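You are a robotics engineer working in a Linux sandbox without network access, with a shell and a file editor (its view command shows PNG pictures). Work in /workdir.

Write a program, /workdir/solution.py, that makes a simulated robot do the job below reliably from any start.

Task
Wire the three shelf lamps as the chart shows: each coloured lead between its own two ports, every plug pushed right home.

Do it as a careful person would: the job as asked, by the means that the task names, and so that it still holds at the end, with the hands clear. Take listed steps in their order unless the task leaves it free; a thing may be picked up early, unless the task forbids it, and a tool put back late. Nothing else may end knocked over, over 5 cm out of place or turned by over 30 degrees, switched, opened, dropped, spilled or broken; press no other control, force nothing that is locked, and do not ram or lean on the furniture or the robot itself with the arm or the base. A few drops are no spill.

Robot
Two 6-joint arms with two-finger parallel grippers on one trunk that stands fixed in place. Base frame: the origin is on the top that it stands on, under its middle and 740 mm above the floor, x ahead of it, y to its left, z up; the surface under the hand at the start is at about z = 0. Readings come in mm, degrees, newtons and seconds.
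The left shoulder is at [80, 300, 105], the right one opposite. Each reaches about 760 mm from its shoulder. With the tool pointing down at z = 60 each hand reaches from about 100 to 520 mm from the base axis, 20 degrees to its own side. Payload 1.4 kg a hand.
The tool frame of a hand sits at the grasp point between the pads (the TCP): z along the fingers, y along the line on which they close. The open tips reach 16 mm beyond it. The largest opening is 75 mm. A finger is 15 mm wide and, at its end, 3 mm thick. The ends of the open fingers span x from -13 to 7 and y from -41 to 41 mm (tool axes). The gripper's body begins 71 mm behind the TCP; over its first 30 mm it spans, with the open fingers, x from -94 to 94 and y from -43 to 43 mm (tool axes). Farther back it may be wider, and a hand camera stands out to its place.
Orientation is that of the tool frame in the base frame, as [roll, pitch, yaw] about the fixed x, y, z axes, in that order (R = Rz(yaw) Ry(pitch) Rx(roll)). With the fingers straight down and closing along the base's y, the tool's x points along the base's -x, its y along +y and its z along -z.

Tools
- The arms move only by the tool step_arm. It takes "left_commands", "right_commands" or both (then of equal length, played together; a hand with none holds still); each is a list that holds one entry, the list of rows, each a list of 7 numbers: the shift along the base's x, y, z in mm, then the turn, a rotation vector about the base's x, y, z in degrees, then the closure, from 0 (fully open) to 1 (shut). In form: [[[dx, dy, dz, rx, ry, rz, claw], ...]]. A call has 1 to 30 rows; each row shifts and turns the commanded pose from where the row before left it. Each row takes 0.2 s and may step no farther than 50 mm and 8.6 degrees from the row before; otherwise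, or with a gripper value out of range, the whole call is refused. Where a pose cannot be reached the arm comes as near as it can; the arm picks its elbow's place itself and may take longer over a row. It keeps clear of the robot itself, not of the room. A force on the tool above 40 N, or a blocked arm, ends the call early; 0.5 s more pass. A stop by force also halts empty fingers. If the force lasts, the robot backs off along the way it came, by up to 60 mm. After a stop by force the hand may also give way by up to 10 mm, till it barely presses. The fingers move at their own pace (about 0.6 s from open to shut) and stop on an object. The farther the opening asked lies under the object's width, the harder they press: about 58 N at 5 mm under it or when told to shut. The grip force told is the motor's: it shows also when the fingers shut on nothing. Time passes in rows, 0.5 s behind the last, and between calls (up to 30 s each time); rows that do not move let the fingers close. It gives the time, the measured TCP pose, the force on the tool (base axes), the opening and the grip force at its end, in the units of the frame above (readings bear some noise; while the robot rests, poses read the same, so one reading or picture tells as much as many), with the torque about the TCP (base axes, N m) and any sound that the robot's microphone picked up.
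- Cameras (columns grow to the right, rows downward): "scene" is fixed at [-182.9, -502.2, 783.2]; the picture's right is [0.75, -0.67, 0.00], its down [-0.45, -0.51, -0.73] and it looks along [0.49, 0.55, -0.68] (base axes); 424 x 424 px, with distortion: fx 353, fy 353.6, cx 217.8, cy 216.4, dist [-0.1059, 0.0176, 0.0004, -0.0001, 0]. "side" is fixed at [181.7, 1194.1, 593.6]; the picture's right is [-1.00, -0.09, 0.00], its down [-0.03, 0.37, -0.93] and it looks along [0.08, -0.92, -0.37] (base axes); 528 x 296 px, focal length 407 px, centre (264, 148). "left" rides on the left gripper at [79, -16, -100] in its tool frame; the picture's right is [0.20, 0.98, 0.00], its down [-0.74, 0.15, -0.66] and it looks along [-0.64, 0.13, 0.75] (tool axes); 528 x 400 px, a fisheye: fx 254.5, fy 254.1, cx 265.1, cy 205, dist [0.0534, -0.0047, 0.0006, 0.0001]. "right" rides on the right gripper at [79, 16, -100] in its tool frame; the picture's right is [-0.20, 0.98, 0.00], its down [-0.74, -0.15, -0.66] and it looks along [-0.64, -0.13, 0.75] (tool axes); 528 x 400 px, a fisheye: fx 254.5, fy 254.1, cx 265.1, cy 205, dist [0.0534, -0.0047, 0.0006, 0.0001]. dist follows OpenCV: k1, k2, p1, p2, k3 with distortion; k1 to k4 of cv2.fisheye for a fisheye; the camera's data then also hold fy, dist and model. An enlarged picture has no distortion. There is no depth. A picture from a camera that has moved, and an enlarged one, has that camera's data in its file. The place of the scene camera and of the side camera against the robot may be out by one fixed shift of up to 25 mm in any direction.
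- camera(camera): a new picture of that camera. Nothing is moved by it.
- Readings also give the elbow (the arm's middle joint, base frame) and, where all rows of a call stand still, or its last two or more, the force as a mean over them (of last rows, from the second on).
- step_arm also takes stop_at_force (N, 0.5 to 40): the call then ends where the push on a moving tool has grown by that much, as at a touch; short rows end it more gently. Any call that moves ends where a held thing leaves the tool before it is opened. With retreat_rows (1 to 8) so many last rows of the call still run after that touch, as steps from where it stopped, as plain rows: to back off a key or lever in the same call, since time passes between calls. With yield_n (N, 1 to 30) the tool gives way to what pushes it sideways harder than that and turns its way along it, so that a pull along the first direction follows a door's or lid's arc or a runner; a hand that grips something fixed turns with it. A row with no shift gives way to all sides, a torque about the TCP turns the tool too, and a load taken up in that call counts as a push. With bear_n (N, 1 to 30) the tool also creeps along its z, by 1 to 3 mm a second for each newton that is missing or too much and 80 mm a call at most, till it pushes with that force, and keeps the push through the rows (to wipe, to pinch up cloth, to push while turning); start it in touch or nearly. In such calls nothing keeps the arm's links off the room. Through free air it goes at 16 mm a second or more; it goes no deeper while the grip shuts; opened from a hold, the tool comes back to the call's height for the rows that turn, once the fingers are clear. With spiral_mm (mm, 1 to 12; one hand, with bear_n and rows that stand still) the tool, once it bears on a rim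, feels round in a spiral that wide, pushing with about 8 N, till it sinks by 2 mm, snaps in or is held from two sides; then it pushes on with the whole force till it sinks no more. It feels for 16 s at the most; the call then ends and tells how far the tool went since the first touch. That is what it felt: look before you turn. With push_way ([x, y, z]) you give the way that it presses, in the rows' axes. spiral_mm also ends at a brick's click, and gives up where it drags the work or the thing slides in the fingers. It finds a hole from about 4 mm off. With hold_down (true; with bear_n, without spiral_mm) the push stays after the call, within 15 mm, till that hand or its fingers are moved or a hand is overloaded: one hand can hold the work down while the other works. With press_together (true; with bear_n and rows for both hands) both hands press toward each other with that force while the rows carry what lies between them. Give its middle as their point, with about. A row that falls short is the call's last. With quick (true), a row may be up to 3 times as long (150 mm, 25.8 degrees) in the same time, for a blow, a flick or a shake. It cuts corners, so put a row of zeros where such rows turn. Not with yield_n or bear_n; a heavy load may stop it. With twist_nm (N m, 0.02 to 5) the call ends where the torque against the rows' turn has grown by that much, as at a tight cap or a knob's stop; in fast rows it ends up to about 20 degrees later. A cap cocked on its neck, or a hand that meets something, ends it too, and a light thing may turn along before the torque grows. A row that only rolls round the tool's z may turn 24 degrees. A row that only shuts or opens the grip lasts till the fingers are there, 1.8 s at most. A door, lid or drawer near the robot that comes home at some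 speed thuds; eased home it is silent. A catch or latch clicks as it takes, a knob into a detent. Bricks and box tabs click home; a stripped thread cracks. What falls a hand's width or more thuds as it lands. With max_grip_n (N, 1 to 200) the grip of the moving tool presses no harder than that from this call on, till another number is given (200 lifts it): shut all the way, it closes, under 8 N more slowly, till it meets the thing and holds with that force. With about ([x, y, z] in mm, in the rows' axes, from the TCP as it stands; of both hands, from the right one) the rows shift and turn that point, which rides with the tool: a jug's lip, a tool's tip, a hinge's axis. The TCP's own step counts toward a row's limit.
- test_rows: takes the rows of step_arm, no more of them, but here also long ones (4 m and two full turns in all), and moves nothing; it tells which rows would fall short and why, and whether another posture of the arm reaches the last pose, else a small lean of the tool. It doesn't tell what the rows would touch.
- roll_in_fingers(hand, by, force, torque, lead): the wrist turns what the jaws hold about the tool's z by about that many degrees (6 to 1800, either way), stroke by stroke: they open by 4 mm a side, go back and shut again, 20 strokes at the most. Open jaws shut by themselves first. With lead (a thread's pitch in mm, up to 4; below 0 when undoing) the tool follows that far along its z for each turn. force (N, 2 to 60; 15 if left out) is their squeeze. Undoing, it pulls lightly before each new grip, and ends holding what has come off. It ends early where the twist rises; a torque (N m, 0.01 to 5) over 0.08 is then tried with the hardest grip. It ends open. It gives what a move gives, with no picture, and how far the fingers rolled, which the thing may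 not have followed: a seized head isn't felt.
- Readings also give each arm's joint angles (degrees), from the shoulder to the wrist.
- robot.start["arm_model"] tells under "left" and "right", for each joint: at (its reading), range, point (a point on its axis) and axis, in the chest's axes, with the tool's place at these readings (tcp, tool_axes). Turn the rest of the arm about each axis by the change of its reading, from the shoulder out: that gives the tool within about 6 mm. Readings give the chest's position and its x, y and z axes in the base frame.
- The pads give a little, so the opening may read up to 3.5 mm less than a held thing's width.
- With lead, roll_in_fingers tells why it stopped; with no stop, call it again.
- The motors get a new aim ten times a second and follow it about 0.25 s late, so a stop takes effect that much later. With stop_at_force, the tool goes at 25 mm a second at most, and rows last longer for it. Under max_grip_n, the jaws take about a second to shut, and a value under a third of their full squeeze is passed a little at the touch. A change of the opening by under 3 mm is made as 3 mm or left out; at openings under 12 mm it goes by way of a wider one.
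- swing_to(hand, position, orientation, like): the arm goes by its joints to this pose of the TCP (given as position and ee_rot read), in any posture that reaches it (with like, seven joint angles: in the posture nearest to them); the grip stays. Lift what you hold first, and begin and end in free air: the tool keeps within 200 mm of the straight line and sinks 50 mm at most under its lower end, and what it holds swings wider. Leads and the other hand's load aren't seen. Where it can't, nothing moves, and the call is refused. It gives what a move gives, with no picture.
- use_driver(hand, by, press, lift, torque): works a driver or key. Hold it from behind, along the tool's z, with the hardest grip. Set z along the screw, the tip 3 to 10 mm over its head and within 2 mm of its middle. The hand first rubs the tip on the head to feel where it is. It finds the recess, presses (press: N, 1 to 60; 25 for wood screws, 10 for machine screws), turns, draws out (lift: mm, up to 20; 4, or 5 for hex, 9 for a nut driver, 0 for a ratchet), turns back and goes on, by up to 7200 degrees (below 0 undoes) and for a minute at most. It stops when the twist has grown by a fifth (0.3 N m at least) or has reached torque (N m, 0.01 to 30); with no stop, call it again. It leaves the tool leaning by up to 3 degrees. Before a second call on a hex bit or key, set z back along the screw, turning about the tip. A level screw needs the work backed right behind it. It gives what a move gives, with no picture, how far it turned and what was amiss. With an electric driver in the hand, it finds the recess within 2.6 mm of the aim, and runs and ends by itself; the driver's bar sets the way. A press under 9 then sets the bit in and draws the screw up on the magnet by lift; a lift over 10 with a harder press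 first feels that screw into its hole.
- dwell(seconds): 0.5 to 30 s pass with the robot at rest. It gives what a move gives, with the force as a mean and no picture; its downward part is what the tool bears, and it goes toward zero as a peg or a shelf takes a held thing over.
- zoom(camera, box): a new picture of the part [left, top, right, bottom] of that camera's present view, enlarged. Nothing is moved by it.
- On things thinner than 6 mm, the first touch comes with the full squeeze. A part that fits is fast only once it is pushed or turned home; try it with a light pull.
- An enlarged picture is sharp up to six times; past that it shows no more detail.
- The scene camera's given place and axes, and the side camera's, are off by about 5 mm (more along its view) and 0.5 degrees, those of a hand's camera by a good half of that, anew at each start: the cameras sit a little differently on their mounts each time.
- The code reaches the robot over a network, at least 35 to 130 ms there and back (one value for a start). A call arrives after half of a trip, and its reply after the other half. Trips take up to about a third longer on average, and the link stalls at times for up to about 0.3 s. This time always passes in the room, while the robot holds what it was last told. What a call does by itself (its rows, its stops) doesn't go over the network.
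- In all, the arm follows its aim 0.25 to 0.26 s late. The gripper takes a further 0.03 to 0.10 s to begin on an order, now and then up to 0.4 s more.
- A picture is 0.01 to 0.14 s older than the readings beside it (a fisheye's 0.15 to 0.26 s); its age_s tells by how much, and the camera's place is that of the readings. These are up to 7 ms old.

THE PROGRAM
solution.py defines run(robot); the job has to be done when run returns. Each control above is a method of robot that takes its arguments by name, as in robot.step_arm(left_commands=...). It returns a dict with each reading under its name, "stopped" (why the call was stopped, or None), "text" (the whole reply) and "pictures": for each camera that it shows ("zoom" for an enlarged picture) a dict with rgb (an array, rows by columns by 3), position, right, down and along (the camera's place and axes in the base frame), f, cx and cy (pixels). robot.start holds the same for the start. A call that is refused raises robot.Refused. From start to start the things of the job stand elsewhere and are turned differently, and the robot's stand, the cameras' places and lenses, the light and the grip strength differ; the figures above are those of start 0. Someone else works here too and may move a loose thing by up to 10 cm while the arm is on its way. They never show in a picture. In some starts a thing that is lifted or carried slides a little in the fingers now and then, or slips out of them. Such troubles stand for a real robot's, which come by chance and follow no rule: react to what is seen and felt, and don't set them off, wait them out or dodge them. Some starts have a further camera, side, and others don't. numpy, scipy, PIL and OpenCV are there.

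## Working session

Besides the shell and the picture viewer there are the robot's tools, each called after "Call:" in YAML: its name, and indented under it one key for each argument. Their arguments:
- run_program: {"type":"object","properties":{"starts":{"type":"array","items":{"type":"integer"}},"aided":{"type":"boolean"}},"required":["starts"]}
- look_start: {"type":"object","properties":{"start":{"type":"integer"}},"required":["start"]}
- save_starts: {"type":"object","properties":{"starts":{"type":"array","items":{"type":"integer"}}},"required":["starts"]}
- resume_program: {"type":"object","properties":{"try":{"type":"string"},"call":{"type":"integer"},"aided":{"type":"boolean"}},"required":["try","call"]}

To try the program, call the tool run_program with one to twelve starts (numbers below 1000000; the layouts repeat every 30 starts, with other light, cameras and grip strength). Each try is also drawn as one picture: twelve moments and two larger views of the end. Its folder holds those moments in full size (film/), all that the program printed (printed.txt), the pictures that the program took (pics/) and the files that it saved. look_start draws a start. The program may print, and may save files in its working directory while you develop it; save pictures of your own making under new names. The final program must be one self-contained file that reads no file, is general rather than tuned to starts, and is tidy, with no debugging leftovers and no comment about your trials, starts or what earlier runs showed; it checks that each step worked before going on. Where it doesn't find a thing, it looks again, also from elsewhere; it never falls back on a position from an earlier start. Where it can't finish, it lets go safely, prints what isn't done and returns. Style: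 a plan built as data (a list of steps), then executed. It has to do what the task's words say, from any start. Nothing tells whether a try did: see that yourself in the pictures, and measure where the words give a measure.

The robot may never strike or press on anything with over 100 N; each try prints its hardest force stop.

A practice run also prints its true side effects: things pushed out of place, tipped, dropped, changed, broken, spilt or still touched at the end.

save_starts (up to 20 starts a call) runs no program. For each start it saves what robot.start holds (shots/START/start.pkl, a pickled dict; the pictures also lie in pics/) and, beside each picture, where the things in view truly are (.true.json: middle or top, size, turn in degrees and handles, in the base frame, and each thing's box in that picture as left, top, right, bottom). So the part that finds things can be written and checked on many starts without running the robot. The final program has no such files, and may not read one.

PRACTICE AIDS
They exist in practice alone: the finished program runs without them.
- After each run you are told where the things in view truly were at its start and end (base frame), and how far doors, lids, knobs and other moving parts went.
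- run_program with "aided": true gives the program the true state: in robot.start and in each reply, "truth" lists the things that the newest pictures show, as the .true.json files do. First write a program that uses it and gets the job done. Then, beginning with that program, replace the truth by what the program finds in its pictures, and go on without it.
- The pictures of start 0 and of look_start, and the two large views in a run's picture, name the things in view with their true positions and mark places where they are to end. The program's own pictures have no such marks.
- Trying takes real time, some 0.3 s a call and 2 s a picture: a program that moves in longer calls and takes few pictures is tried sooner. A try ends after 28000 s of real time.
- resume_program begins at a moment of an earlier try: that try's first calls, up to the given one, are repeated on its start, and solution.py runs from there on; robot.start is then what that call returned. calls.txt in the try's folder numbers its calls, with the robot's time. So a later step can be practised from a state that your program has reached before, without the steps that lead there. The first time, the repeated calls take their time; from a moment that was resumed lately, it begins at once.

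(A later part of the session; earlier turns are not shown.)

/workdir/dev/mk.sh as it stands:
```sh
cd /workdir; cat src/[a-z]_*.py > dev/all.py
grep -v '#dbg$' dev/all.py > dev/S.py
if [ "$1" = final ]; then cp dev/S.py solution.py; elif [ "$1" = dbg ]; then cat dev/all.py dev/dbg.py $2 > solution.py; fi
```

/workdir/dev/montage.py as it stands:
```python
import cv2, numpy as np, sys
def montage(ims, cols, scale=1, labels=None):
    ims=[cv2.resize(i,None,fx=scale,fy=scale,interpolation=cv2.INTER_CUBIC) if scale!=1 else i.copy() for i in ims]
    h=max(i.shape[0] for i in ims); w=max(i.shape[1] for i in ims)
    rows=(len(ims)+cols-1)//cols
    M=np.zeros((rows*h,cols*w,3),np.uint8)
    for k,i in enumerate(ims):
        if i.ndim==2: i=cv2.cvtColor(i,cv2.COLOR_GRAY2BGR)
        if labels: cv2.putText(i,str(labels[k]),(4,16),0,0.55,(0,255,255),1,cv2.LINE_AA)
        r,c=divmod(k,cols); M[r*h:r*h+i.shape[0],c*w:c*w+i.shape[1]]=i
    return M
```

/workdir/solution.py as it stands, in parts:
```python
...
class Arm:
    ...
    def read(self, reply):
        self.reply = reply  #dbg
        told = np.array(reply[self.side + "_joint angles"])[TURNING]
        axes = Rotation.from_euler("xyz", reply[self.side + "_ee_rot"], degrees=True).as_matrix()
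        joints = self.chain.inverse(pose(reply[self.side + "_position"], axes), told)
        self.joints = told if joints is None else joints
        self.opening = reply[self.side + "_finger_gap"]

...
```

```bash
cd /workdir; cat src/h_job.py; cat dev/u.py; cat dev/sh.py
```

```text
# ---------------------------------------------------------------- the job

LEAN = 35.0
GRIP_AT = 16.0                  # where the pads take a plug, behind its body's front face
TIP_Z = 2.5                     # the fingertips' height over the table in a grasp
OPEN = 28.0
PUSH = 24.0
Grasp = namedtuple("Grasp", "arm lean backward along direct")


def grasp_pose(frame, lean, backward=False, along=GRIP_AT, tip_z=TIP_Z):
    """The tool's pose that has the ends of its pads on a plug that lies in this frame."""
    tool = leaning((0, 0, 0), heading_of(frame) + 180 * backward, lean)
    corners = carry(tool, FINGER_OUTLINE[1:3])
    touch = carry(tool, FINGER_OUTLINE[1:3].mean(0)) if abs(lean) < 10 else corners[corners[:, 2].argmin()] + (
        tool[:3, 1] @ turn(Z * 90)) * np.sign(lean) * 2
    place = carry(frame, -X * along) - touch
    place[2] = frame[2, 3] - AXIS_Z + tip_z - corners[:, 2].min()
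    return shifted(tool, place)


def seated_frame(port, depth=0.0):
    return pose(port_place(port) + X * depth)


class Job:
    def __init__(self, robot):
        self.robot = robot
        self.arms = [Arm(robot, side) for side in ("left", "right")]
        self.active = None
        self.table = {}
        self.seated = {}
        self.sightings = []
        self.views = []

    # ---- moving about

    def use(self, arm):
        """Only one arm is out at a time."""
        if self.active not in (None, arm):
            self.park(self.active)
        self.active = arm

    def go(self, arm, goal, gap=None, height=75):
        self.use(arm)
        path = route(arm, goal, self.seated, height)
        arm.play(arm.led(path) + path[-1:], gap)

    def park(self, arm):
        place = carry(arm.base(), (250, arm.chain.points[0, 1] * 1.1, 125))
        self.go(arm, leaning(place, 0, 8))
        self.active = None

    # ---- seeing

    def observe(self, arm, spread=(4, 4, 4, 1, 1, 1), reaches=(8, 5, 3, 2)):
        """Take a picture, and put the arm's idea of its own place right by the board in it."""
        view = arm.look()
        fix = fit_board(view, view.frame, [port for port in PORTS if port not in self.seated], reaches, spread)
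        view.fixed = fix is not None and fix.share > 0.5
        note("  fix", fix and twist_of(inverse(view.frame) @ fix.frame), fix and round(fix.share, 2), fix and len(fix.ports))  #dbg
        if view.fixed:
            arm.learn(fix)
            view.frame = arm.tool() @ arm.mount
        keep(view, "w", arm)  #dbg
        return view

    def scan(self, arm, colours=COLOURS):
        """The loose plugs in a new picture. They are noted for later searches too."""
        view = self.observe(arm)
        if view.frame[2, 3] > 150 or arm.side not in self.table:
            self.table[arm.side] = table_tint(view)
        view.maps = colour_maps(view, self.table[arm.side])
        self.views = self.views[-5:] + [view]
        inserted = view.project(np.reshape([middle_of(seated_frame(port)) for port in self.seated], (-1, 3)))
        plugs = [plug for plug in find_plugs(view, view.maps, colours) if plug.score > 0.62 and all(
            np.linalg.norm(view.project(middle_of(plug.frame)) - pixel) > 10 * view.scale(plug.frame[:3, 3]) for pixel in inserted)]
        self.sightings = plugs + [old for old in self.sightings if old.colour not in colours or not (
            view.shows(view.project(carry(old.frame, [(20, 0, 0), (-55, 0, 0), (-13, 20, 0), (-13, -20, 0)]))).all()
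            and view.scale(old.frame[:3, 3]) > 0.9 or any(
                plug.colour == old.colour and np.linalg.norm(plug.frame[:3, 3] - old.frame[:3, 3]) < 30 for plug in plugs))]
        note("  seen", *[f"{p.colour[:3]}{p.frame[:2, 3]}{heading_of(p.frame):.0f}/{p.score:.2f}" for p in plugs])  #dbg
        return plugs

    def look_down_on(self, spot, height=100):
        """Bring a camera steeply over a spot of the table. Gives the arm, or None if none gets there."""
        def distance(arm):
            return np.linalg.norm(carry(arm.base(), arm.chain.points[0])[:2] - spot[:2]) - 150 * (arm is self.active)

        for arm in sorted(self.arms, key=distance):
            out = spot[:2] - carry(arm.base(), arm.chain.points[0])[:2]
            bearing = np.degrees(np.arctan2(out[1], out[0]))
            for lean, ahead, heading in ((0, 10, 0), (0, -20, 0), (8, -20, bearing), (0, 50, bearing), (18, -50, bearing)):
                place = np.r_[spot[:2], height] + turn(Z * heading) @ X * ahead
                place[0] = min(place[0], -40)
                tool = leaning(place, heading, lean)
                if stance(arm, tool, OPEN, self.seated, 12) is not None:
                    self.go(arm, tool, OPEN)
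                    return arm
        return None

    # ---- first steps

    def find_board(self):
        for arm in self.arms:
            arm.wide = view = arm.view(self.robot.start["pictures"][arm.side], 4)
            camera, view.frame = view.frame, shifted(view.frame, -450 * X)
            fix = search_board(view)
            arm.stand = pose((*(fix.frame[:2, 3] - camera[:2, 3]), 0))
            note(arm.side, "board", arm.stand[:2, 3], round(fix.share, 2))  #dbg
            arm.first = arm.joints, fix

    def train(self, arm):
        """Learn how the camera sits on the hand, and the arm's errors from several views of the board."""
        inward = -np.sign(arm.chain.points[0, 1])
        home = carry(arm.base(), (250, -300 * inward, 125))
        self.go(arm, leaning(home, 0, 0))
        picture = self.robot.camera(camera=arm.side)["pictures"][arm.side]
        arm.mount, share = fit_mount(View(picture), arm.mount)
        keep(View(picture), "m", arm)  #dbg
        note(arm.side, "mount", twist_of(inverse(camera_mount(arm.side)) @ arm.mount), share)  #dbg
        now, (arm.joints, fix) = arm.joints, arm.first
        arm.learn(fix)
        arm.joints = now
        for x, y, z, heading, lean in ((-130, -250, 90, 20, 30), (-110, -130, 70, -25, 35), (-190, 0, 130, 0, 5), (-190, -280, 130, 0, 5)):
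            self.go(arm, leaning((x, y * inward + 0.5 * arm.stand[1, 3], z), heading * inward, lean), OPEN)
            if lean > 20:
                self.observe(arm, (8, 8, 8, 2, 2, 2), (14, 10, 6, 4, 3, 2))
            else:
                self.scan(arm)
        note(arm.side, "errors", arm.errors)  #dbg

    # ---- taking a plug

    def locate(self, colour, port):
        """A loose plug of this colour, freshly seen from above."""
        goal = port_place(port)
        grid = [np.array([x, y, 0.]) for x in (-80, -200) for y in range(-480, 481, 160)]
        tried = []
        for _ in range(24):
            known = sorted((middle_of(plug.frame) for plug in self.sightings if plug.colour == colour),
                           key=lambda spot: np.linalg.norm(spot - goal))
            spots = [spot for spot in known if all(np.linalg.norm(spot - old) > 15 for old in tried)] + [
                spot for spot in sorted(grid, key=lambda spot: np.linalg.norm(spot - goal))
                if all(np.linalg.norm(spot - old) > 50 for old in tried)]
            if not spots:
                break
            tried.append(spots[0])
            arm = self.look_down_on(spots[0])
            plugs = [plug for plug in self.scan(arm) if plug.colour == colour] if arm else []
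            plugs = [plug for plug in plugs if np.linalg.norm(middle_of(plug.frame) - spots[0]) < 90]
            if plugs:
                return min(plugs, key=lambda plug: np.linalg.norm(middle_of(plug.frame) - spots[0]))
        raise Trouble(f"no loose {colour} plug was found")

    def fits(self, arm, held, port):
        """Whether this arm can put a plug that it holds like this into the port."""
        return all(stance(arm, seated_frame(port, depth) @ inverse(held), OPEN, self.seated, 2) is not None
                   for depth in (0, -30))

    def grasps(self, frame, port):
        """The ways to take a plug that lies like this, those that lead straight to the port first."""
        def awkward(arm):
            shoulder = carry(arm.base(), arm.chain.points[0])
            return max(np.linalg.norm(place - shoulder) for place in (frame[:3, 3], port_place(port))) - 60 * (arm is self.active)

        choices = [(lean, False, True) for lean in (LEAN, LEAN + 6, LEAN - 7)]
        choices += [(lean, backward, False) for lean in (20, 0, LEAN, -20, -LEAN) for backward in (False, True)]
        for direct in (True, False):
            for arm in sorted(self.arms, key=awkward):
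                for lean, backward, _ in (choice for choice in choices if choice[2] == direct):
                    tool = grasp_pose(frame, lean, backward)
                    if all(stance(arm, shifted(tool, Z * up), OPEN, self.seated) is not None for up in (0, 45)) and (
                            not direct or self.fits(arm, inverse(tool) @ frame, port)):
                        yield Grasp(arm, lean, backward, GRIP_AT, direct)

    def take(self, plug, grasp):
        arm, frame = grasp.arm, plug.frame
        for _ in range(3):
            tool = grasp_pose(frame, *grasp[1:4])
            self.go(arm, shifted(tool, Z * 28), OPEN, 60 if np.linalg.norm(arm.tool()[:2, 3] - tool[:2, 3]) > 30 else 0)
            seen = [other.frame for other in self.scan(arm, [plug.colour])
                    if np.linalg.norm(middle_of(other.frame) - middle_of(frame)) < 25]
            if not seen:
                raise Trouble(f"the {plug.colour} plug is no longer there")
            change, frame = twist_of(inverse(frame) @ seen[0]), seen[0]
            note("  hover", change)  #dbg
            if np.hypot(*change[:2]) < 8 and abs(change[5]) < 12:
                break
        tool = grasp_pose(frame, *grasp[1:4])
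        arm.move(shifted(tool, Z * 3), 8)
        arm.settle(tool)
        view = arm.zoom(middle_of(frame), 55)
        closer, share = fit_plug(view, frame, plug.colour, (3, 3, 1, 0.01, 1.5, 5))
        keep(view, "g", arm, plug=closer, guess=frame, colour=plug.colour)  #dbg
        note("  down", twist_of(inverse(tool) @ arm.tool()), "plug", twist_of(inverse(frame) @ closer), round(share, 2))  #dbg
        frame = closer if share > 0.5 else frame
        held = inverse(arm.tool()) @ frame
        sideways = unit(held[:3, 0] * [1, 0, 1])
        held = pose(held[:3, 3] * [1, 0, 1], np.column_stack([sideways, np.sign(held[1, 1]) * Y, np.cross(sideways, np.sign(held[1, 1]) * Y)]))
        self.views = []
        arm.grip(0)
        arm.held = held
        note("  shut", arm.opening)  #dbg
        if not 9 < arm.opening < 13.5:
            raise Trouble(f"the fingers did not shut on the {plug.colour} plug alone")
        self.sightings = [old for old in self.sightings if old.colour != plug.colour
                          or np.linalg.norm(old.frame[:3, 3] - frame[:3, 3]) > 25]

    def measure_hold(self, arm, colour):
        """Put right how the plug sits in the fingers."""
        if arm.opening < 8:
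            raise Trouble(f"the {colour} plug slipped out")
        guess = arm.tool() @ arm.held
        view = arm.zoom(middle_of(guess), 45)
        frame, share = fit_plug(view, guess, colour, (2, 0.7, 2, 0.01, 3, 1.5))
        keep(view, "h", arm, plug=frame, guess=guess, colour=colour)  #dbg
        note("  hold", twist_of(inverse(guess) @ frame), round(share, 2))  #dbg
        if share > 0.5:
            arm.held = inverse(arm.tool()) @ frame

    # ---- putting it down or in

    def lay_aside(self, arm, colour, port):
        """Lay the held plug where it can be taken straight to its port."""
        goal = port_place(port)
        tied = [port_place(other) for other, lead in self.seated.items() if lead == colour]
        places = [(x, y, heading) for x in (-100, -130, -160) for y in np.arange(-300, 301, 30) + goal[1]
                  for heading in range(-150, 181, 30) if all(np.hypot(x - end[0], y - end[1]) < 270 for end in tied)]
        places.sort(key=lambda place: 0.4 * abs(place[1] - goal[1]) + abs(place[2]) + 0.3 * abs(place[0] + 110))
        fallback = None
        for x, y, heading in places:
            frame = lying((x, y), heading)
            tool = shifted(frame, Z * 1.5) @ inverse(arm.held)
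            if stance(arm, tool, OPEN, self.seated, 8) is not None and stance(arm, shifted(tool, Z * 45), OPEN, self.seated) is not None:
                fallback = fallback or (frame, tool)
                if next(self.grasps(frame, port), Grasp(*[False] * 5)).direct:
                    fallback = frame, tool
                    break
        if fallback is None:
            raise Trouble(f"there is no place for the {colour} plug")
        frame, tool = fallback
        note("  lay", frame[:2, 3], heading_of(frame))  #dbg
        self.go(arm, tool)
        self.let_go(arm)
        self.sightings.insert(0, Plug(colour, frame, 1))

    def let_go(self, arm):
        arm.held, self.views = None, []
        arm.grip(OPEN)
        arm.move(shifted(arm.tool(), Z * 35))

    def line_up(self, arm, port, offset):
        """Run the plug's tip up to the hole until it gets there in line. Gives the aims' lead."""
        short = BARREL + 3
        goal = seated_frame(port, -short) @ pose(offset) @ inverse(arm.held)
        end, lead = arm.joints_for(goal, arm.joints), np.zeros(6)
        start = arm.joints_for(shifted(goal, -12 * X), arm.joints)
        if end is None or start is None:
            raise Trouble(f"the {arm.side} arm can't reach {port}")
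        way = np.where(end >= start, 1.0, -1.0)
        start = end - way * np.maximum(np.abs(end - start), 0.7)
        lead = 0.8 * way * FRICTION
        for _ in range(5):
            arm.play([start + lead - 1.6 * way * FRICTION] * 3 + list(np.linspace(start, end, 7) + lead))
            miss = carry(arm.tool() @ arm.held, X * BARREL) - port_place(port) - offset
            note("  line", miss)  #dbg
            if np.hypot(*miss[1:]) < 0.7 and abs(miss[0] + 3) < 2:
                break
            lead += 0.75 * (end - arm.joints)
        return end, lead

    def push_home(self, arm, port, end, lead):
        """Press the plug straight in with a growing force. Gives whether it snapped home."""
        home = arm.joints_for(seated_frame(port, -2) @ inverse(arm.held), end)
        text = arm.play(list(np.linspace(end, home, 8)[1:] + lead))
        note("  touch", (arm.tool() @ arm.held)[:3, 3] - port_place(port))  #dbg
        force = 0
        try:
            for top in (8, 14, 17, 20, PUSH):
                text += arm.play([home + lead / 2 + arm.strain(home, X * f) for f in np.linspace(force, top, int((top - force) / 1.4) + 2)[1:]])
                force = top
                note("  push", top, (arm.tool() @ arm.held)[:3, 3] - port_place(port), "snap" in text)  #dbg
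                if "snap" in text:
                    break
            arm.play([home + arm.strain(home, X * f) for f in np.linspace(force, 0, 6)[1:]])
        except Stopped as stop:
            text += stop.text
        note("  eased", (arm.tool() @ arm.held)[:3, 3] - port_place(port), "snap" in text)  #dbg
        return "snap" in text

    def insert(self, arm, colour, port):
        for attempt, offset in enumerate(((0, 0, 0), (0, 0, 0), (0, 0, 1.5), (0, 0, -1.5), (0, 1.5, 0), (0, -1.5, 0))):
            front = seated_frame(port, -BARREL - 14) @ inverse(arm.held)
            if attempt:
                arm.move(front, 6)
            else:
                self.go(arm, front)
            arm.settle(front, 2.5, 2)
            self.observe(arm)
            self.measure_hold(arm, colour)
            if self.push_home(arm, port, *self.line_up(arm, port, np.array(offset, float))):
                at = arm.joints
                arm.play([at + arm.strain(at, -X * f) for f in (2, 4, 4)])
                note("  pull", (arm.tool() @ arm.held)[:3, 3] - port_place(port))  #dbg
                arm.play([at] * 2)
                self.seated[port] = colour
                arm.held, self.views = None, []
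                arm.grip(OPEN - 4)
                arm.move(shifted(arm.tool(), [-6, 0, 40]), 15)
                self.observe(arm)  #dbg
                keep(arm.zoom(middle_of(seated_frame(port)), 60), "s", arm, plug=seated_frame(port), colour=colour)  #dbg
                return
        raise Trouble(f"the {colour} plug did not go into {port}")

    def recover(self):
        """After trouble: lay down what is held, and lift the hand clear."""
        arm = self.active
        if arm is None:
            return
        if arm.held is not None and arm.opening > 3 and (arm.tool() @ arm.held)[2, 3] > AXIS_Z + 5:
            plug = arm.tool() @ arm.held
            back = min(0, -70 - plug[0, 3])
            arm.move(shifted(arm.tool(), X * back), 10)
            arm.move(shifted(arm.tool(), Z * (AXIS_Z + 2 - plug[2, 3])), 10)
        self.let_go(arm)
        arm.settle(arm.tool(), 3, 2)

    def connect(self, colour, ports):
        """Put this lead's plugs into its ports, the shorter way first."""
        def way(port):
            return min((np.linalg.norm(plug.frame[:3, 3] - port_place(port)) for plug in self.sightings
                        if plug.colour == colour), default=0)

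        for _ in range(10):
            empty = [port for port in ports if port not in self.seated]
            if not empty:
                return
            port = min(empty, key=way)
            try:
                note("==", colour, port)  #dbg
                plug = self.locate(colour, port)
                grasp = next(self.grasps(plug.frame, port), None)
                if grasp is None:
                    raise Trouble(f"the {colour} plug lies out of reach")
                note("  grasp", grasp.arm.side, grasp[1:])  #dbg
                self.take(plug, grasp)
                (self.insert if grasp.direct else self.lay_aside)(grasp.arm, colour, port)
            except Trouble as trouble:
                note("!! ", trouble)  #dbg
                self.recover()


def run(robot):
    job = Job(robot)
    job.find_board()
    for arm in job.arms:
        job.train(arm)
    for colour, ports in (("red", ("power out", "dimmer in")), ("blue", ("dimmer out", "splitter in")), ("black", ("brass lamp", "splitter 2")),
                          ("orange", ("splitter 3", "green lamp")), ("yellow", ("splitter 1", "white lamp"))):
        job.connect(colour, ports)
    job.park(job.active)
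    print("seated", len(job.seated))
import sys,pickle,glob; sys.path.insert(0,'/workdir/dev')
import S
from S import *
from montage import montage
np.set_printoptions(precision=2,suppress=True,linewidth=200)
def ld(run,n):
    p=pickle.load(open(glob.glob(f'/workdir/runs/{run}*/{n}.pkl')[0] if not n.endswith('.pkl') else n,'rb')); v=View(p,p['frame']); v.hidden=p['hidden'].astype(np.float32); v.p=p; return v
def bgr(v,g=.7): return np.ascontiguousarray((255*(v.rgb[...,::-1]/255.)**g).astype(np.uint8))
def dots(im,px,col=(0,255,0),r=1.,sc=1):
    for u in px: cv2.circle(im,tuple(np.clip((u+.5)*sc*16-8,-1e6,1e6).astype(int)),int(16*r),col,-1,cv2.LINE_AA,4)
    return im
def drawplug(im,v,plug,col=(0,255,0),sc=1,r=1.):
    cam=inverse(plug)@v.frame; return dots(im,v.project(plug_outline(cam[:3,3])[0],cam),col,r,sc)
def show(ims,cols=3,sc=1,names=None): cv2.imwrite('/workdir/dev/v.png',montage(ims,cols,sc,names))
import sys,pickle,glob,cv2,numpy as np
sys.path.insert(0,'/workdir/dev')
from montage import montage
d=glob.glob(f'/workdir/runs/{sys.argv[1]}*')[0]; names=sys.argv[2].split(','); cols=int(sys.argv[3]) if len(sys.argv)>3 else 2; sc=float(sys.argv[4]) if len(sys.argv)>4 else 1
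ims=[]
for n in names:
    p=pickle.load(open(glob.glob(f'{d}/{n}*.pkl')[0],'rb')); im=(255*(p['rgb'][...,::-1]/255.)**.7).astype(np.uint8)
    if len(sys.argv)>5: cv2.drawContours(im,cv2.findContours(p['hidden'].astype(np.uint8),cv2.RETR_LIST,cv2.CHAIN_APPROX_NONE)[0],-1,(0,255,0),1)
    ims.append(im)
cv2.imwrite('/workdir/dev/v.png',montage(ims,cols,sc,names))
```

```bash
cd /workdir; sh dev/mk.sh dbg; python3 -c "import ast;ast.parse(open('solution.py').read())"; ls runs; ls dev
```

```text
003_start0
004_start0
005_start0
006_start0
007_start0
008_start0
009_start0
009_start3
010_start0
011_start0
012_start0
013_start0
014_start0
S.py
all.py
an1.py
an2.py
base.py
bm.py
dbg.py
f1.py
f2.py
f3.py
f4.py
f5.py
f6.py
f7.py
f8.py
fing.pkl
frames.pkl
mk.sh
montage.py
po.pkl
po2.pkl
rect.py
s0.png
scenes0.png
scenes12.png
scenes24.png
sh.py
show.py
t1.py
t2.py
t3.py
t4.py
t5.py
t6.py
t7.py
tri.py
u.py
v.png
vis.py
x1.py
```

View /workdir/start0/pics/000_scene.png

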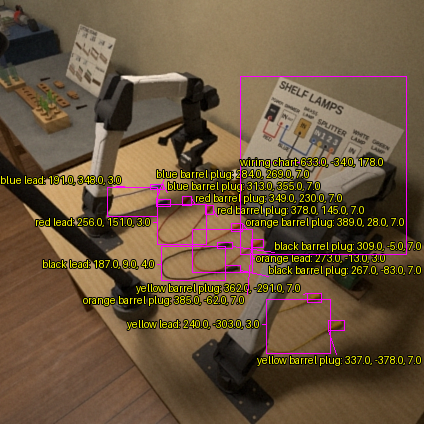

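Call:
run_program:
  starts: [0]
  aided: true

```text
start 0: the program crashed; ended at 552 s after 297 calls; force stops 0; side effects: none; picture: runs/015_start0/film.png
truly, at the start (base frame, mm): red lead middle [256.0, 151.0, 3.0]; red barrel plug middle [349.0, 230.0, 7.0], turned -71.0 degrees; red barrel plug middle [378.0, 145.0, 7.0], turned -71.0 degrees; blue lead middle [191.0, 348.0, 3.0]; blue barrel plug middle [313.0, 355.0, 7.0], turned -109.0 degrees; blue barrel plug middle [284.0, 269.0, 7.0], turned -109.0 degrees; yellow lead middle [240.0, -303.0, 3.0]; yellow barrel plug middle [362.0, -291.0, 7.0], turned -106.0 degrees; yellow barrel plug middle [337.0, -378.0, 7.0], turned -106.0 degrees; black lead middle [187.0, 9.0, 4.0]; black barrel plug middle [309.0, -5.0, 7.0], turned -116.0 degrees; black barrel plug middle [267.0, -83.0, 7.0], turned -118.0 degrees; orange lead middle [273.0, -13.0, 3.0]; orange barrel plug middle [389.0, 28.0, 7.0], turned -93.0 degrees; orange barrel plug middle [385.0, -62.0, 7.0], turned -93.0 degrees; wiring chart middle [633.0, -34.0, 178.0], turned -92.0 degrees
truly, at the end (base frame, mm): red lead middle [327.0, 311.0, 17.0]; red barrel plug middle [427.0, 267.0, 34.0], turned -90.0 degrees; red barrel plug middle [427.0, 359.0, 34.0], turned -88.0 degrees; blue lead middle [347.0, 129.0, 19.0]; blue barrel plug middle [427.0, 25.0, 34.0], turned -91.0 degrees; blue barrel plug middle [427.0, 223.0, 34.0], turned -89.0 degrees; yellow lead middle [240.0, -303.0, 3.0]; yellow barrel plug middle [362.0, -291.0, 7.0], turned -106.0 degrees; yellow barrel plug middle [337.0, -378.0, 7.0], turned -106.0 degrees; black lead middle [346.0, 43.0, 18.0]; black barrel plug middle [426.0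, -55.0, 35.0], turned -89.0 degrees; black barrel plug middle [427.0, 125.0, 34.0], turned -90.0 degrees; orange lead middle [297.0, -46.0, 11.0]; orange barrel plug middle [390.0, 28.0, 7.0], turned -85.0 degrees; orange barrel plug middle [426.0, -95.0, 35.0], turned -90.0 degrees; wiring chart middle [633.0, -34.0, 178.0], turned -92.0 degrees
524 !!  the orange plug is no longer there
549 !!  the orange plug lies out of reach
Traceback (most recent call last):
  File "solution.py", line 1156, in connect
    raise Trouble(f"the {colour} plug lies out of reach")
<run_path>.Trouble: the orange plug lies out of reach

During handling of the above exception, another exception occurred:

Traceback (most recent call last):
  File "solution.py", line 1203, in run
    def run(robot): _run(_Spy(robot))
                    ~~~~^^^^^^^^^^^^^
  File "solution.py", line 1172, in run
    job.connect(colour, ports)
    ~~~~~~~~~~~^^^^^^^^^^^^^^^
  File "solution.py", line 1162, in connect
    self.recover()
    ~~~~~~~~~~~~^^
  File "solution.py", line 1137, in recover
    self.let_go(arm)
    ~~~~~~~~~~~^^^^^
  File "solution.py", line 1062, in let_go
    arm.move(shifted(arm.tool(), Z * 35))
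    ~~~~~~~~^^^^^^^^^^^^^^^^^^^^^^^^^^^^^
  File "solution.py", line 725, in move
    raise Trouble(f"the {self.side} arm can't go that way")
<run_path>.Trouble: the right arm can't go that way
```

```bash
cd /workdir; cut -c1-220 runs/015_start0/log.txt | grep -v ' pic ' | head -170
```

```text
    0 c0 left board [-443.1  -26.8] 0.94
    0 c0 right board [-433.9  -31.5] 0.79
    9 c2 left mount [-2.   1.8 -5.  -0.3  0.2  0.2] 0.8
   12 c4   fix [ 0.7 -0.8 -2.8 -0.   0.3 -0.1] 0.91 0
   15 c6   fix [ 2.  -1.2 -0.9 -0.1 -0.3  0. ] 0.82 4
   18 c8   fix [-1.  -0.2  2.5 -0.2  0.4  0. ] 0.87 0
   18 c8   seen ora[-38.3   2.7]-2/0.98 red[-49.9 125. ]20/0.97 yel[ -65.6 -320. ]-16/0.97 bla[-161.4 -114.1]-28/0.92 red[-79.3 210.6]20/0.92 blu[-143.7  242.4]-21/0.88 bla[-119.6  -35.3]-27/0.87
   22 c10   fix [-0.6 -0.9  0.2 -0.3  0.1 -0.1] 0.96 0
   22 c10   seen blu[-143.6  240.1]-18/0.99 red[-79.1 209.3]19/0.99 ora[-38.9   2. ]-5/0.97 red[-49.7 123.7]17/0.95
   22 c10 left errors [-0.5  4.   0.1 -0.1 -0.1  0.2 -1.3 -1.2  0.7  0.9  0.2 -0.5  0.2  0.8 -1.6  0.  -0.2 -0.1]
   27 c13 right mount [-1.6 -0.8  8.3  0.3 -0.3 -0.3] 0.8625
   30 c15   fix [ 5.4 -0.2 -1.  -0.9 -1.  -1.5] 0.76 2
   33 c17   fix [ 2.8  0.7 -0.   0.3 -0.2 -0.3] 0.74 5
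   36 c19   fix [ 1.4 -1.6  1.9 -0.3 -0.4 -0.2] 0.87 0
   36 c19   seen red[-50.1 124.1]20/0.97 red[-78.3 210.6]21/0.96 yel[ -67.5 -321.3]-19/0.96 bla[-160.  -115.6]-28/0.94 bla[-118.8  -37.5]-30/0.89
   40 c21   fix [-0.8 -1.8  0.7 -0.3  0.1 -0. ] 0.78 0
   40 c21   seen yel[ -64.5 -320.2]-15/0.99 ora[-40.   -0.5]-6/0.91 ora[-42.9 -90.2]-7/0.90 bla[-160.7 -115.5]-30/0.80 yel[ -91.4 -404.1]-12/0.72
   40 c21 right errors [-2.6  8.7 -0.2  0.3  0.2 -0.1  0.5  0.5 -3.4  1.8  0.5 -0.6  0.3  0.5 -1.6  0.2  0.1 -0.3]
   40 c21 == red dimmer in
   45 c24   fix [ 1.2 -0.3  0.6 -0.4 -0.3 -0.1] 0.89 1
   45 c24   seen blu[-143.5  240.5]-19/0.99 red[-49.4 124.3]19/0.98 blu[-114.6  326.4]-18/0.98 ora[-37.5   2.7]-3/0.98 red[-78.6 209.5]19/0.96
   45 c24   grasp left (35.0, False, 16.0, True)
   49 c26   fix [ 0.6  0.6  0.4  0.1 -0.1 -0.1] 0.86 2
   49 c26   seen red[-79.  209.3]19/1.00 red[-49.2 123.9]17/0.99
   49 c26   hover [-0.5 -0.1 -0.  -0.   0.   0.2]
   60 c31   down [-0.6  0.   1.5 -0.1 -0.1  0.2] plug [ 1.7  1.  -0.7 -0.   0.5 -0.1] 0.98
   62 c32   shut 11.2
   68 c35   fix [-0.1  0.6  0.1 -0.1 -0.1  0. ] 0.78 3
   68 c36   hold [ 0.7  0.3  0.1 -0.  -1.1  0.1] 1.0
   71 c37   line [-6.3  0.8 -3.7]
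   74 c38   line [-2.4 -0.9  1.2]
   76 c39   line [-3.   0.4  0.3]
   78 c40   touch [-6.2  1.2 -0.7]
   80 c41   push 8 [-3.4  1.6  0.7] False
   82 c42     ~ l [-22.9 243.8  47.6] F [-15.4, 0.2, -2.0] 
   82 c42   push 14 [0.3 2.2 1.5] False
   84 c43     ~ l [-25.  242.9  45.9] F [0.4, -0.9, -0.8] ['stops so far: 1', 'stopped in row 3 (left hand): the arm was blocked; the commanded pose is now the measured one']
   84 c43   eased [-1.9  1.2 -0.3] False
   85 c44     ~ l [-41.9 243.   45.4] F [1.2, 0.9, -2.0] ['stops so far: 1']
   88 c45     ~ l [-42.8 243.2  46.7] F [2.0, -1.2, -1.2] ['stops so far: 1']
   92 c46     ~ l [-45.8 242.   45.9] F [2.0, -0.8, -0.3] ['stops so far: 1']
   92 c47   fix [ 0.1 -0.2  0.   0.   0.   0. ] 0.81 3
   92 c48   hold [ 0.5  0.1  0.1 -0.  -1.3  0.1] 1.0
   95 c49     ~ l [-40.  242.1  46.2] F [-6.2, -1.0, -1.4] ['stops so far: 1']
   95 c49   line [-6.8  0.4 -0.8]
   98 c50     ~ l [-38.4 241.9  46.9] F [-5.4, -0.7, -1.2] ['stops so far: 1']
   98 c50   line [-5.2  0.3 -0. ]
  100 c51     ~ l [-36.3 240.9  47.2] F [-6.1, -0.3, -1.6] ['stops so far: 1']
  100 c51   line [-3.1 -0.9  0.4]
  103 c52     ~ l [-36.8 242.5  45.5] F [-6.3, 0.3, -0.8] ['stops so far: 1']
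  103 c52   line [-3.6  0.7 -1.4]
  105 c53     ~ l [-36.4 240.9  47.4] F [-6.4, -0.6, -0.5] ['stops so far: 1']
  105 c53   line [-3.1 -0.9  0.8]
  107 c54     ~ l [-28.9 243.2  45.8] F [-8.9, -0.6, -0.5] ['stops so far: 1']
  107 c54   touch [-5.7  1.6 -1.1]
  109 c55     ~ l [-25.7 243.5  46.8] F [-11.4, 1.1, -2.0] ['stops so far: 1']
  109 c55   push 8 [-2.4  1.8  0.2] False
  111 c56     ~ l [-22.5 243.7  47.4] F [-18.9, 1.7, -1.8] ['stops so far: 1']
  111 c56   push 14 [1.  2.1 1.1] False
  112 c57     ~ l [-21.4 244.1  47.7] F [-19.6, 1.2, -2.5] ['stops so far: 1']
  112 c57   push 17 [2.1 2.5 1.5] False
  114 c58     ~ l [-20.  243.3  46.1] F [1.2, -0.7, -2.7] ['heard: snap', 'stops so far: 2', 'stopped in row 3 (left hand): the arm was blocked; the commanded pose is now the measured one']
  114 c58   eased [ 3.5  1.7 -0.1] True
  115 c59     ~ l [-22.1 241.5  45.2] F [4.7, 0.3, 0.2] ['stops so far: 2']
  115 c59   pull [ 1.4 -0.2 -1.2]
  116 c60     ~ l [-21.2 242.1  45.4] F [1.0, 0.8, 0.7] ['stops so far: 2']
  118 c61     ~ l [-21.3 241.6  45.4] F [2.2, -0.7, 1.1] ['stops so far: 2']
  119 c62     ~ l [-21.3 241.8  81.7] F [0.0, -0.1, -1.8] ['stops so far: 2']
  119 c63   fix [ 0.3 -0.2  0.5 -0.2 -0.1 -0.1] 0.88 3
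  119 c64 == red power out
  122 c65     ~ l [-44.6 121.1 102. ] F [-4.4, 1.9, -1.3] ['stops so far: 2']
  122 c66   fix [-0.3  0.   0.5 -0.1 -0.   0.1] 0.82 4
  122 c66   seen ora[-37.9   2.1]-3/0.99 red[-45.6 117.9]-8/0.98
  122 c66   grasp left (35.0, False, 16.0, True)
  125 c67     ~ l [-69.3 123.1  43.9] F [0.9, -0.2, 0.4] ['stops so far: 2']
  125 c68   fix [ 0.4 -0.4  0.3  0.  -0.   0. ] 0.83 3
  125 c68   seen red[-45.3 118.4]-6/1.00
  125 c68   hover [ 0.2  0.5 -0.  -0.   0.   1.4]
  127 c69     ~ l [-66.8 121.7  26.7] F [0.6, 1.6, 2.0] ['stops so far: 2']
  131 c70     ~ l [-64.9 121.8  21. ] F [-0.3, 0.1, 0.6] ['stops so far: 2']
  134 c71     ~ l [-67.1 122.5  17.1] F [-0.3, -0.8, -0.8] ['stops so far: 2']
  137 c72     ~ l [-67.3 121.2  17.3] F [-0.5, -0.1, -1.0] ['stops so far: 2']
  137 c73   down [ 0.8  0.3  1.2  0.1 -0.1 -0. ] plug [ 0.1  0.3 -0.3  0.   0.3 -0.5] 0.96
  139 c74     ~ l [-67.  121.6  17.4] F [0.3, -0.6, 0.2] ['stops so far: 2']
  139 c74   shut 11.6
  142 c75     ~ l [-45.5 333.6  48.3] F [-0.3, 1.0, 1.2] ['stops so far: 2']
  146 c76     ~ l [-46.2 332.7  45.2] F [0.7, 0.2, -0.7] ['stops so far: 2']
  146 c77   fix [-0.4  0.4 -0.6  0.  -0.1  0. ] 0.87 1
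  146 c78   hold [-0.1  0.2 -0.2  0.   0.2  0.7] 1.0
  149 c79     ~ l [-37.8 333.5  44.2] F [-5.2, 0.8, -0.7] ['stops so far: 2']
  149 c79   line [-5.6 -1.8 -1. ]
  151 c80     ~ l [-36.2 335.3  45.1] F [-5.7, 0.5, -0.2] ['stops so far: 2']
  151 c80   line [-3.9  0.2  0.1]
  153 c81     ~ l [-29.9 334.4  45.3] F [-10.4, -1.1, 0.7] ['stops so far: 2']
  153 c81   touch [-7.8 -0.6 -0. ]
  155 c82     ~ l [-26.  334.1  46.1] F [-14.2, -0.3, -0.8] ['stops so far: 2']
  155 c82   push 8 [-3.8 -1.   0.9] False
  157 c83     ~ l [-23.7 334.7  47. ] F [-16.3, -0.6, -0.5] ['stops so far: 2']
  157 c83   push 14 [-1.4 -0.4  2. ] False
  158 c84     ~ l [-18.9 334.6  46.9] F [-20.7, -0.7, -0.6] ['heard: snap', 'stops so far: 2']
  158 c84   push 17 [ 3.6 -0.5  2.2] True
  160 c85     ~ l [-22.5 334.2  44.9] F [-1.5, -0.6, -1.9] ['stops so far: 2']
  160 c85   eased [-0.2 -0.9 -0.1] True
  161 c86     ~ l [-23.4 334.1  44.3] F [2.8, 1.0, -0.8] ['stops so far: 2']
  161 c86   pull [-1.1 -1.  -0.8]
  162 c87     ~ l [-22.9 334.9  44.8] F [-0.7, -0.8, -1.0] ['stops so far: 2']
  163 c88     ~ l [-22.9 335.   44.8] F [2.4, 0.7, -0.4] ['stops so far: 2']
  165 c89     ~ l [-25.1 334.9  81.9] F [-1.0, -0.3, -3.5] ['stops so far: 2']
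  165 c90   fix [ 0.6 -0.2 -0.2 -0.  -0.1 -0.1] 0.84 1
  165 c91 == blue dimmer out
  168 c92     ~ l [-145.1  244.4  101.4] F [-2.9, 0.1, -1.6] ['stops so far: 2']
  168 c93   fix [ 0.2 -0.2  1.  -0.3 -0.2 -0.1] 0.83 0
  168 c93   seen blu[-114.3  325.9]-18/0.98 blu[-143.5  240.7]-19/0.98 ora[-38.7   2.7]-3/0.98
  168 c93   grasp left (20, False, 16.0, False)
  171 c94     ~ l [-162.9  246.6   50.7] F [-0.9, -0.6, -0.2] ['stops so far: 2']
  171 c95   fix [-1.2 -0.4 -0.2 -0.   0.2  0.1] 0.83 0
  171 c95   seen blu[-142.4  240.6]-19/1.00 blu[-115.1  325.3]-19/1.00
  171 c95   hover [ 1.   0.3 -0.   0.   0.   0.4]
  173 c96     ~ l [-157.4  247.1   28.1] F [2.3, -1.0, 2.7] ['stops so far: 2']
  176 c97     ~ l [-158.   247.5   21.7] F [-1.0, -1.5, 1.0] ['stops so far: 2']
  180 c98     ~ l [-158.5  246.4   21.5] F [-0.9, 0.8, 0.5] ['stops so far: 2']
  183 c99     ~ l [-158.4  247.3   21.5] F [0.6, -0.5, 1.9] ['stops so far: 2']
  183 c100   down [-1.3  1.1 -1.9 -0.2 -0.2 -0.1] plug [-2.  -0.6  0.6 -0.   2.2  0.1] 1.0
  185 c101     ~ l [-157.1  247.2   21.4] F [0.0, 0.5, 1.7] ['stops so far: 2']
  185 c101   shut 11.2
  185 c101   lay [-100.  198.] 0.0
  187 c102     ~ l [-119.4  196.4   22.7] F [1.1, 0.3, 1.8] ['stops so far: 2']
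  189 c103     ~ l [-119.4  195.7   23. ] F [-0.4, 0.3, 0.6] ['stops so far: 2']
  190 c104     ~ l [-116.3  195.2   51.6] F [-0.9, 0.6, -1.7] ['stops so far: 2']
  190 c104 == blue dimmer out
  193 c105     ~ l [-100.5  196.5   98.1] F [-3.6, -0.4, -2.3] ['stops so far: 2']
  193 c106   fix [-0.   0.8 -0.   0.  -0.1  0.1] 0.82 2
  193 c106   seen ora[-38.1   1.9]-4/0.99 blu[-104.4  196. ]-4/0.98 blu[-112.1  331. ]3/0.97
  193 c106   grasp left (35.0, False, 16.0, True)
  196 c107     ~ l [-129.7  198.    42.5] F [1.1, 0.6, 0.4] ['stops so far: 2']
  196 c108   fix [ 0.7 -0.2  0.1 -0.  -0.1 -0. ] 0.84 2
  196 c108   seen blu[-113.3  330.4]6/1.00 blu[-104.4  195.8]-3/0.99
  196 c108   hover [ 0.1 -0.2 -0.  -0.   0.   0.6]
  198 c109     ~ l [-128.6  196.5   19.9] F [-0.9, 1.3, 1.5] ['stops so far: 2']
  201 c110     ~ l [-129.4  197.4   17.2] F [0.0, -0.1, 1.8] ['stops so far: 2']
  204 c111     ~ l [-128.9  198.1   17.3] F [-4.0, 0.3, 3.0] ['stops so far: 2']
  208 c112     ~ l [-125.   196.1   17.1] F [-0.5, -0.2, -0.1] ['stops so far: 2']
  208 c113   down [-0.3 -0.8  2.2  0.1 -0.2 -0.1] plug [ 1.8  1.2 -0.7  0.   0.2 -0.2] 0.98
  209 c114     ~ l [-125.   196.    17.2] F [-1.6, 0.4, 0.5] ['stops so far: 2']
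  209 c114   shut 11.6
  212 c115     ~ l [-45.4 197.2  49.3] F [0.9, -0.9, 1.4] ['stops so far: 2']
  215 c116     ~ l [-45.7 197.5  44. ] F [1.9, 0.4, 1.4] ['stops so far: 2']
  215 c117   fix [-0.4 -0.5 -0.4 -0.1 -0.1  0. ] 0.9 2
  215 c118   hold [-0.8  0.1  1.  -0.  -0.5  0.3] 1.0
  218 c119     ~ l [-34.7 197.6  44.4] F [-6.6, 0.5, -1.5] ['stops so far: 2']
  218 c119   line [-3.1 -0.4  0.1]
  220 c120     ~ l [-29.3 198.3  43.7] F [-9.6, 1.5, 1.6] ['stops so far: 2']
  220 c120   touch [-7.8  0.3 -0.7]
  222 c121     ~ l [-25.8 199.   44.9] F [-13.5, 2.5, -1.2] ['stops so far: 2']
  222 c121   push 8 [-4.2  1.1  0.7] False
  224 c122     ~ l [-22.4 198.9  45.6] F [-18.3, 3.2, -0.8] ['stops so far: 2']
  224 c122   push 14 [-0.6  1.   1.6] False
  225 c123     ~ l [-21.3 199.4  45.7] F [-20.7, 1.3, -1.6] ['stops so far: 2']
  225 c123   push 17 [0.5 1.5 1.8] False
  227 c124     ~ l [-20.9 198.7  43.8] F [0.4, -0.3, -2.9] ['heard: snap', 'stops so far: 3', 'stopped in row 3 (left hand): the arm was blocked; the commanded pose is now the measured one']
  227 c124   eased [ 0.9  0.8 -0.1] True
  228 c125     ~ l [-22.3 197.4  43.1] F [1.6, -0.8, -0.7] ['stops so far: 3']
  228 c125   pull [-0.6 -0.7 -0.9]
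  229 c126     ~ l [-21.2 198.8  43.3] F [-2.4, -0.1, 0.5] ['stops so far: 3']
  230 c127     ~ l [-21.  198.8  43.3] F [-2.6, -0.2, 0.1] ['stops so far: 3']
  232 c128     ~ l [-22.2 198.9  78.7] F [0.9, -1.1, -2.2] ['stops so far: 3']
  232 c129   fix [-0.  -0.4 -0.2 -0.1 -0.1 -0. ] 0.85 1
  232 c130 == blue splitter in
  235 c131     ~ l [-111.8  327.9  100.2] F [-3.7, -0.6, -2.2] ['stops so far: 3']
  235 c132   fix [ 0.7 -0.9  0.1 -0.3 -0.2 -0.2] 0.92 0
```

View /workdir/runs/015_start0/film.png

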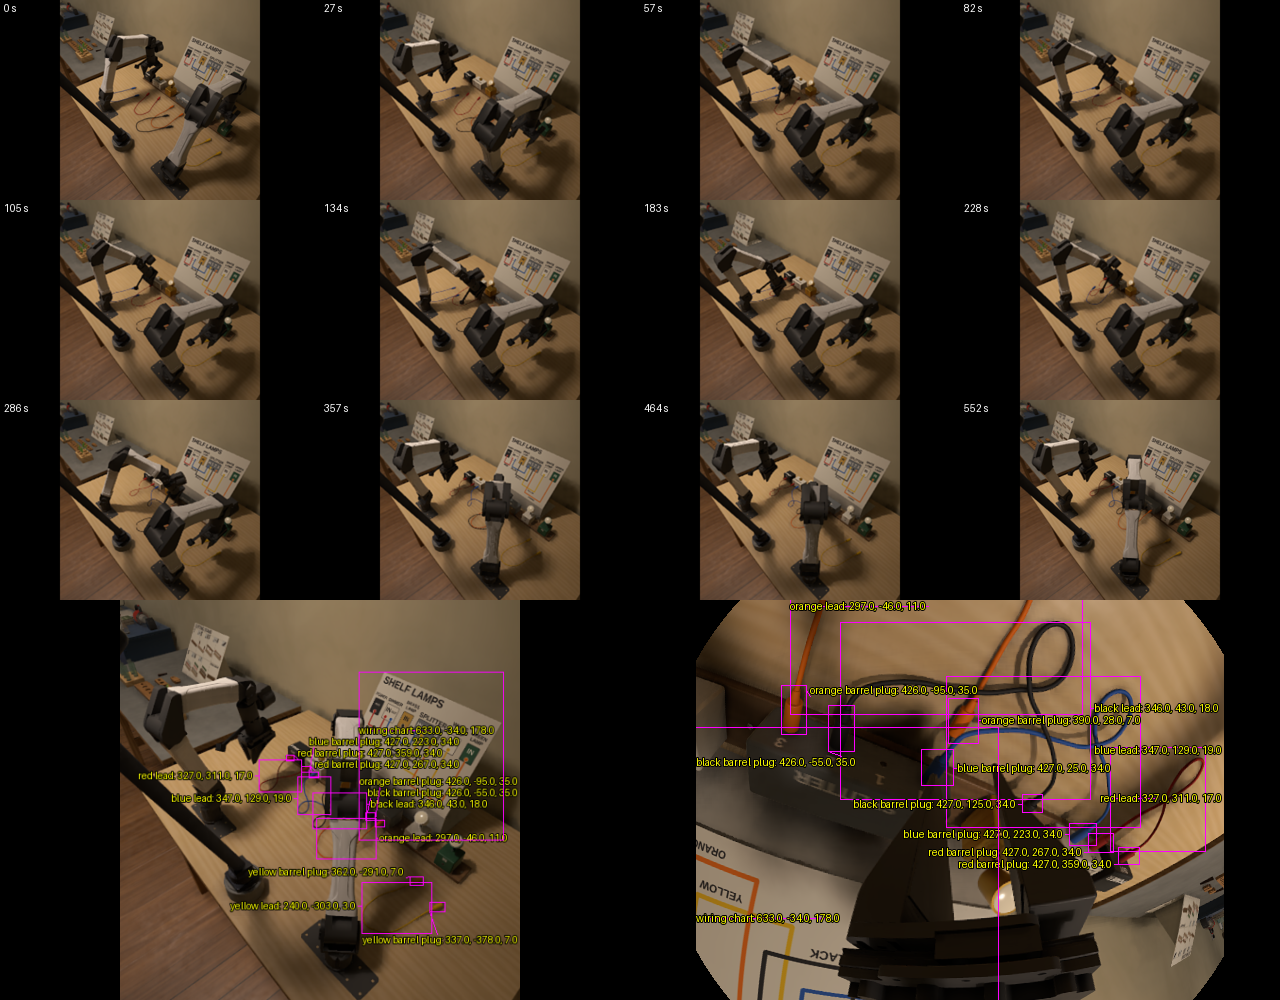

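```bash
cd /workdir; cut -c1-200 runs/015_start0/log.txt | grep -v ' pic ' | sed -n '170,600p' | grep -v "\['stops so far: [0-9]*'\]" | grep -v ' fix '
```

```text
  235 c132   seen blu[-111.5  336.6]19/1.00
  235 c132   grasp left (35.0, False, 16.0, True)
  238 c134   seen blu[-111.6  335.7]19/0.99
  238 c134   hover [-0.4 -0.7 -0.   0.   0.  -0.8]
  250 c139   down [-0.4 -0.6  0.1  0.  -0.2  0. ] plug [-0.7  1.   0.1 -0.   0.7  0.9] 0.98
  252 c140   shut 11.6
  262 c145   hold [ 0.2  0.   0.1 -0.  -0.3  0.2] 1.0
  266 c146   line [-3.2  0.   1.3]
  268 c147   line [-2.   0.7 -0.5]
  271 c148   line [-5.7  1.3 -3.9]
  274 c149   line [-1.3 -1.1  3.3]
  276 c150   line [-3.5  1.3 -0.5]
  278 c151   touch [-7.8  1.5 -0.5]
  280 c152   push 8 [-3.7  1.9  0.2] False
  282 c153   push 14 [-0.2  2.3  0.8] False
  283 c154   push 17 [0.8 2.3 1.2] False
  284 c155     ~ l [-16.2   2.5  47.2] F [-22.6, 5.4, -1.2] ['heard: snap', 'stops so far: 3']
  284 c155   push 20 [5.5 2.7 1.5] True
  286 c156   eased [ 0.2  0.1 -0.2] True
  287 c157   pull [-1.8 -1.3 -0.8]
  291 c162 == black splitter 2
  294 c164   seen bla[-161.2 -114.5]-29/0.92 bla[-120.2  -36.7]-31/0.90 ora[-41.4 -85.9]0/0.71 ora[-38.3   3.1]-2/0.67
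  294 c164   grasp right (35.0, False, 16.0, True)
  304 c167   seen bla[-160.8 -114.8]-28/0.90 bla[-118.9  -35.7]-26/0.86
  304 c167   hover [ 0.6  1.5 -0.  -0.   0.   5.5]
  316 c172   down [-0.4  0.4  0.2  0.1 -0.   0.1] plug [ 1.9 -0.4  0.4  0.   2.1 -0.6] 0.78
  318 c173   shut 11.6
  328 c178   hold [ 1.2  0.7  2.6 -0.  -7.6  2.6] 0.65
  331 c179   line [-2.8  1.   2.3]
  333 c180   line [-2.9  0.2  0.7]
  336 c181   touch [-4.7  0.1  1.3]
  337 c182   push 8 [-0.8  0.2  2.5] False
  339 c183   push 14 [ 1.4 -0.7  2.9] False
  340 c184   push 17 [ 2.7 -0.9  3.3] False
  341 c185   push 20 [ 3.6 -1.1  3.3] False
  343 c186     ~ r [-23.9 -79.9  47.9] F [0.4, -0.4, -1.4] ['stops so far: 4', 'stopped in row 3 (right hand): the arm was blocked; the commanded pose is now the measured one']
  343 c186   eased [ 0.  -0.2  2.1] False
  351 c191   hold [-1.7 -0.8 -1.8 -0.   5.9 -2.1] 0.9
  355 c192   line [-6.1  1.2  3.3]
  357 c193   line [-2.6  1.8  2.9]
  360 c194   line [-2.4  0.7  2. ]
  362 c195   line [-3.2 -2.9 -1.9]
  365 c196   line [-3.7  1.8  0.4]
  367 c197   touch [-5.9 -1.5 -1.1]
  369 c198   push 8 [-3.1 -2.1  0.6] False
  371 c199   push 14 [ 1.1 -2.2  0.6] False
  372 c200   push 17 [ 2.  -2.7  1.4] False
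  373 c201   push 20 [ 3.4 -2.7  1.5] False
  375 c202     ~ r [-19.5 -81.1  44.9] F [1.0, 1.2, -2.9] ['heard: snap', 'stops so far: 5', 'stopped in row 3 (right hand): the arm was blocked; the commanded pose is now the measured one']
  375 c202   eased [ 4.1 -1.8 -0.2] True
  376 c203   pull [ 0.9  0.3 -1.3]
  380 c208 == black brass lamp
  383 c210   seen ora[-38.5   3. ]0/0.97 yel[ -91.4 -405.6]-14/0.96 yel[ -64.6 -320.3]-14/0.95 bla[-153.8 -140.8]-37/0.93
  383 c210   grasp left (35.0, False, 16.0, True)
  391 c213   seen bla[-154.6 -140.6]-38/0.80 bla[-27.8 -57.8]155/0.64
  391 c213   hover [-0.8 -0.3  0.  -0.  -0.  -0.2]
  404 c218   down [-0.4  2.   0.9 -0.2 -0.4 -0.4] plug [ 2.4 -0.1 -0.2 -0.  -1.1 -0.7] 0.82
  405 c219   shut 11.6
  415 c224   hold [ 0.3  0.7 -0.1  0.   0.8  0.6] 0.95
  419 c225   line [-5.   1.5  1.8]
  421 c226   line [ 0.  -1.9  2.7]
  424 c227   line [-4.3  1.  -0.2]
  427 c228   line [-1.6 -1.5  0.4]
  429 c229   line [-4.7 -0.6 -0. ]
  431 c230   touch [-6.5  1.2 -1.3]
  433 c231   push 8 [-2.9  1.8  0.1] False
  435 c232   push 14 [1.2 1.9 0.8] False
  436 c233   push 17 [2.1 1.9 1.2] False
  437 c234     ~ l [-17.4 101.2  46.5] F [-23.8, 3.8, -2.8] ['heard: snap', 'stops so far: 5']
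  437 c234   push 20 [7.  2.  1.2] True
  439 c235   eased [ 2.  -0.5 -1. ] True
  440 c236   pull [ 1.1 -1.3 -1.7]
  444 c241 == orange splitter 3
  448 c243   seen yel[ -66.9 -322.5]-23/0.93 ora[-38.    2.6]-2/0.80 ora[-40.8 -88.4]-4/0.76
  448 c243   grasp right (41.0, False, 16.0, True)
  456 c246   seen ora[-40.6 -88.4]-4/0.68
  456 c246   hover [ 0.1  0.  -0.  -0.  -0.  -0.7]
  468 c251   down [-7.2  1.2  0.4  0.  -1.4  1. ] plug [-0.9  0.4  0.3  0.  -3.5  2. ] 0.66
  469 c252   shut 10.9
  478 c257   hold [ 0.2 -0.  -2.   0.   3.8 -0. ] 0.88
  481 c258   line [-6.  -0.4 -2.3]
  484 c259   line [-4.9 -1.2 -0.7]
  486 c260   line [-1.9 -0.2  1.4]
  489 c261   line [-3.2 -1.9  0.1]
  492 c262   line [-2.1  1.5 -0.1]
  494 c263   touch [-6.   0.1 -1.7]
  496 c264   push 8 [-3.5 -0.3 -0.3] False
  497 c265   push 14 [-0.3 -0.6  0.6] False
  498 c266   push 17 [ 1.  -0.8  0.8] False
  500 c267     ~ r [ -12.9 -121.    53.8] F [-23.5, -2.2, -1.0] ['heard: snap', 'stops so far: 5']
  500 c267   push 20 [ 5.3 -1.1  2.6] True
  501 c268   eased [0.2 1.5 0.5] True
  503 c269   pull [-1.   2.5 -0.2]
  506 c274 == orange green lamp
  510 c276   seen yel[ -65.8 -321. ]-17/0.99 yel[ -90.1 -407. ]-16/0.99
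  513 c278   seen yel[ -90.5 -406.4]-16/0.96
  516 c280   seen yel[ -65.  -320.3]-17/0.99 yel[ -91.8 -406.9]-16/0.82 ora[-37.2   2.3]1/0.79
  520 c282   seen ora[-37.8   4.1]5/0.86
  520 c282   grasp right (41.0, False, 16.0, True)
  524 c284   seen
  524 c284 !!  the orange plug is no longer there
  534 c288 == orange green lamp
  537 c290   seen yel[ -90.  -407.2]-16/0.99 yel[ -66.1 -320.9]-17/0.99
  541 c292   seen yel[ -91.  -406.7]-18/0.96
  545 c294   seen yel[ -66.3 -320.5]-18/0.99 ora[-37.5   2.3]1/0.88 yel[ -89.8 -406.3]-14/0.79
  549 c296   seen ora[-37.3   4.3]6/0.89
  549 c296 !!  the orange plug lies out of reach
```

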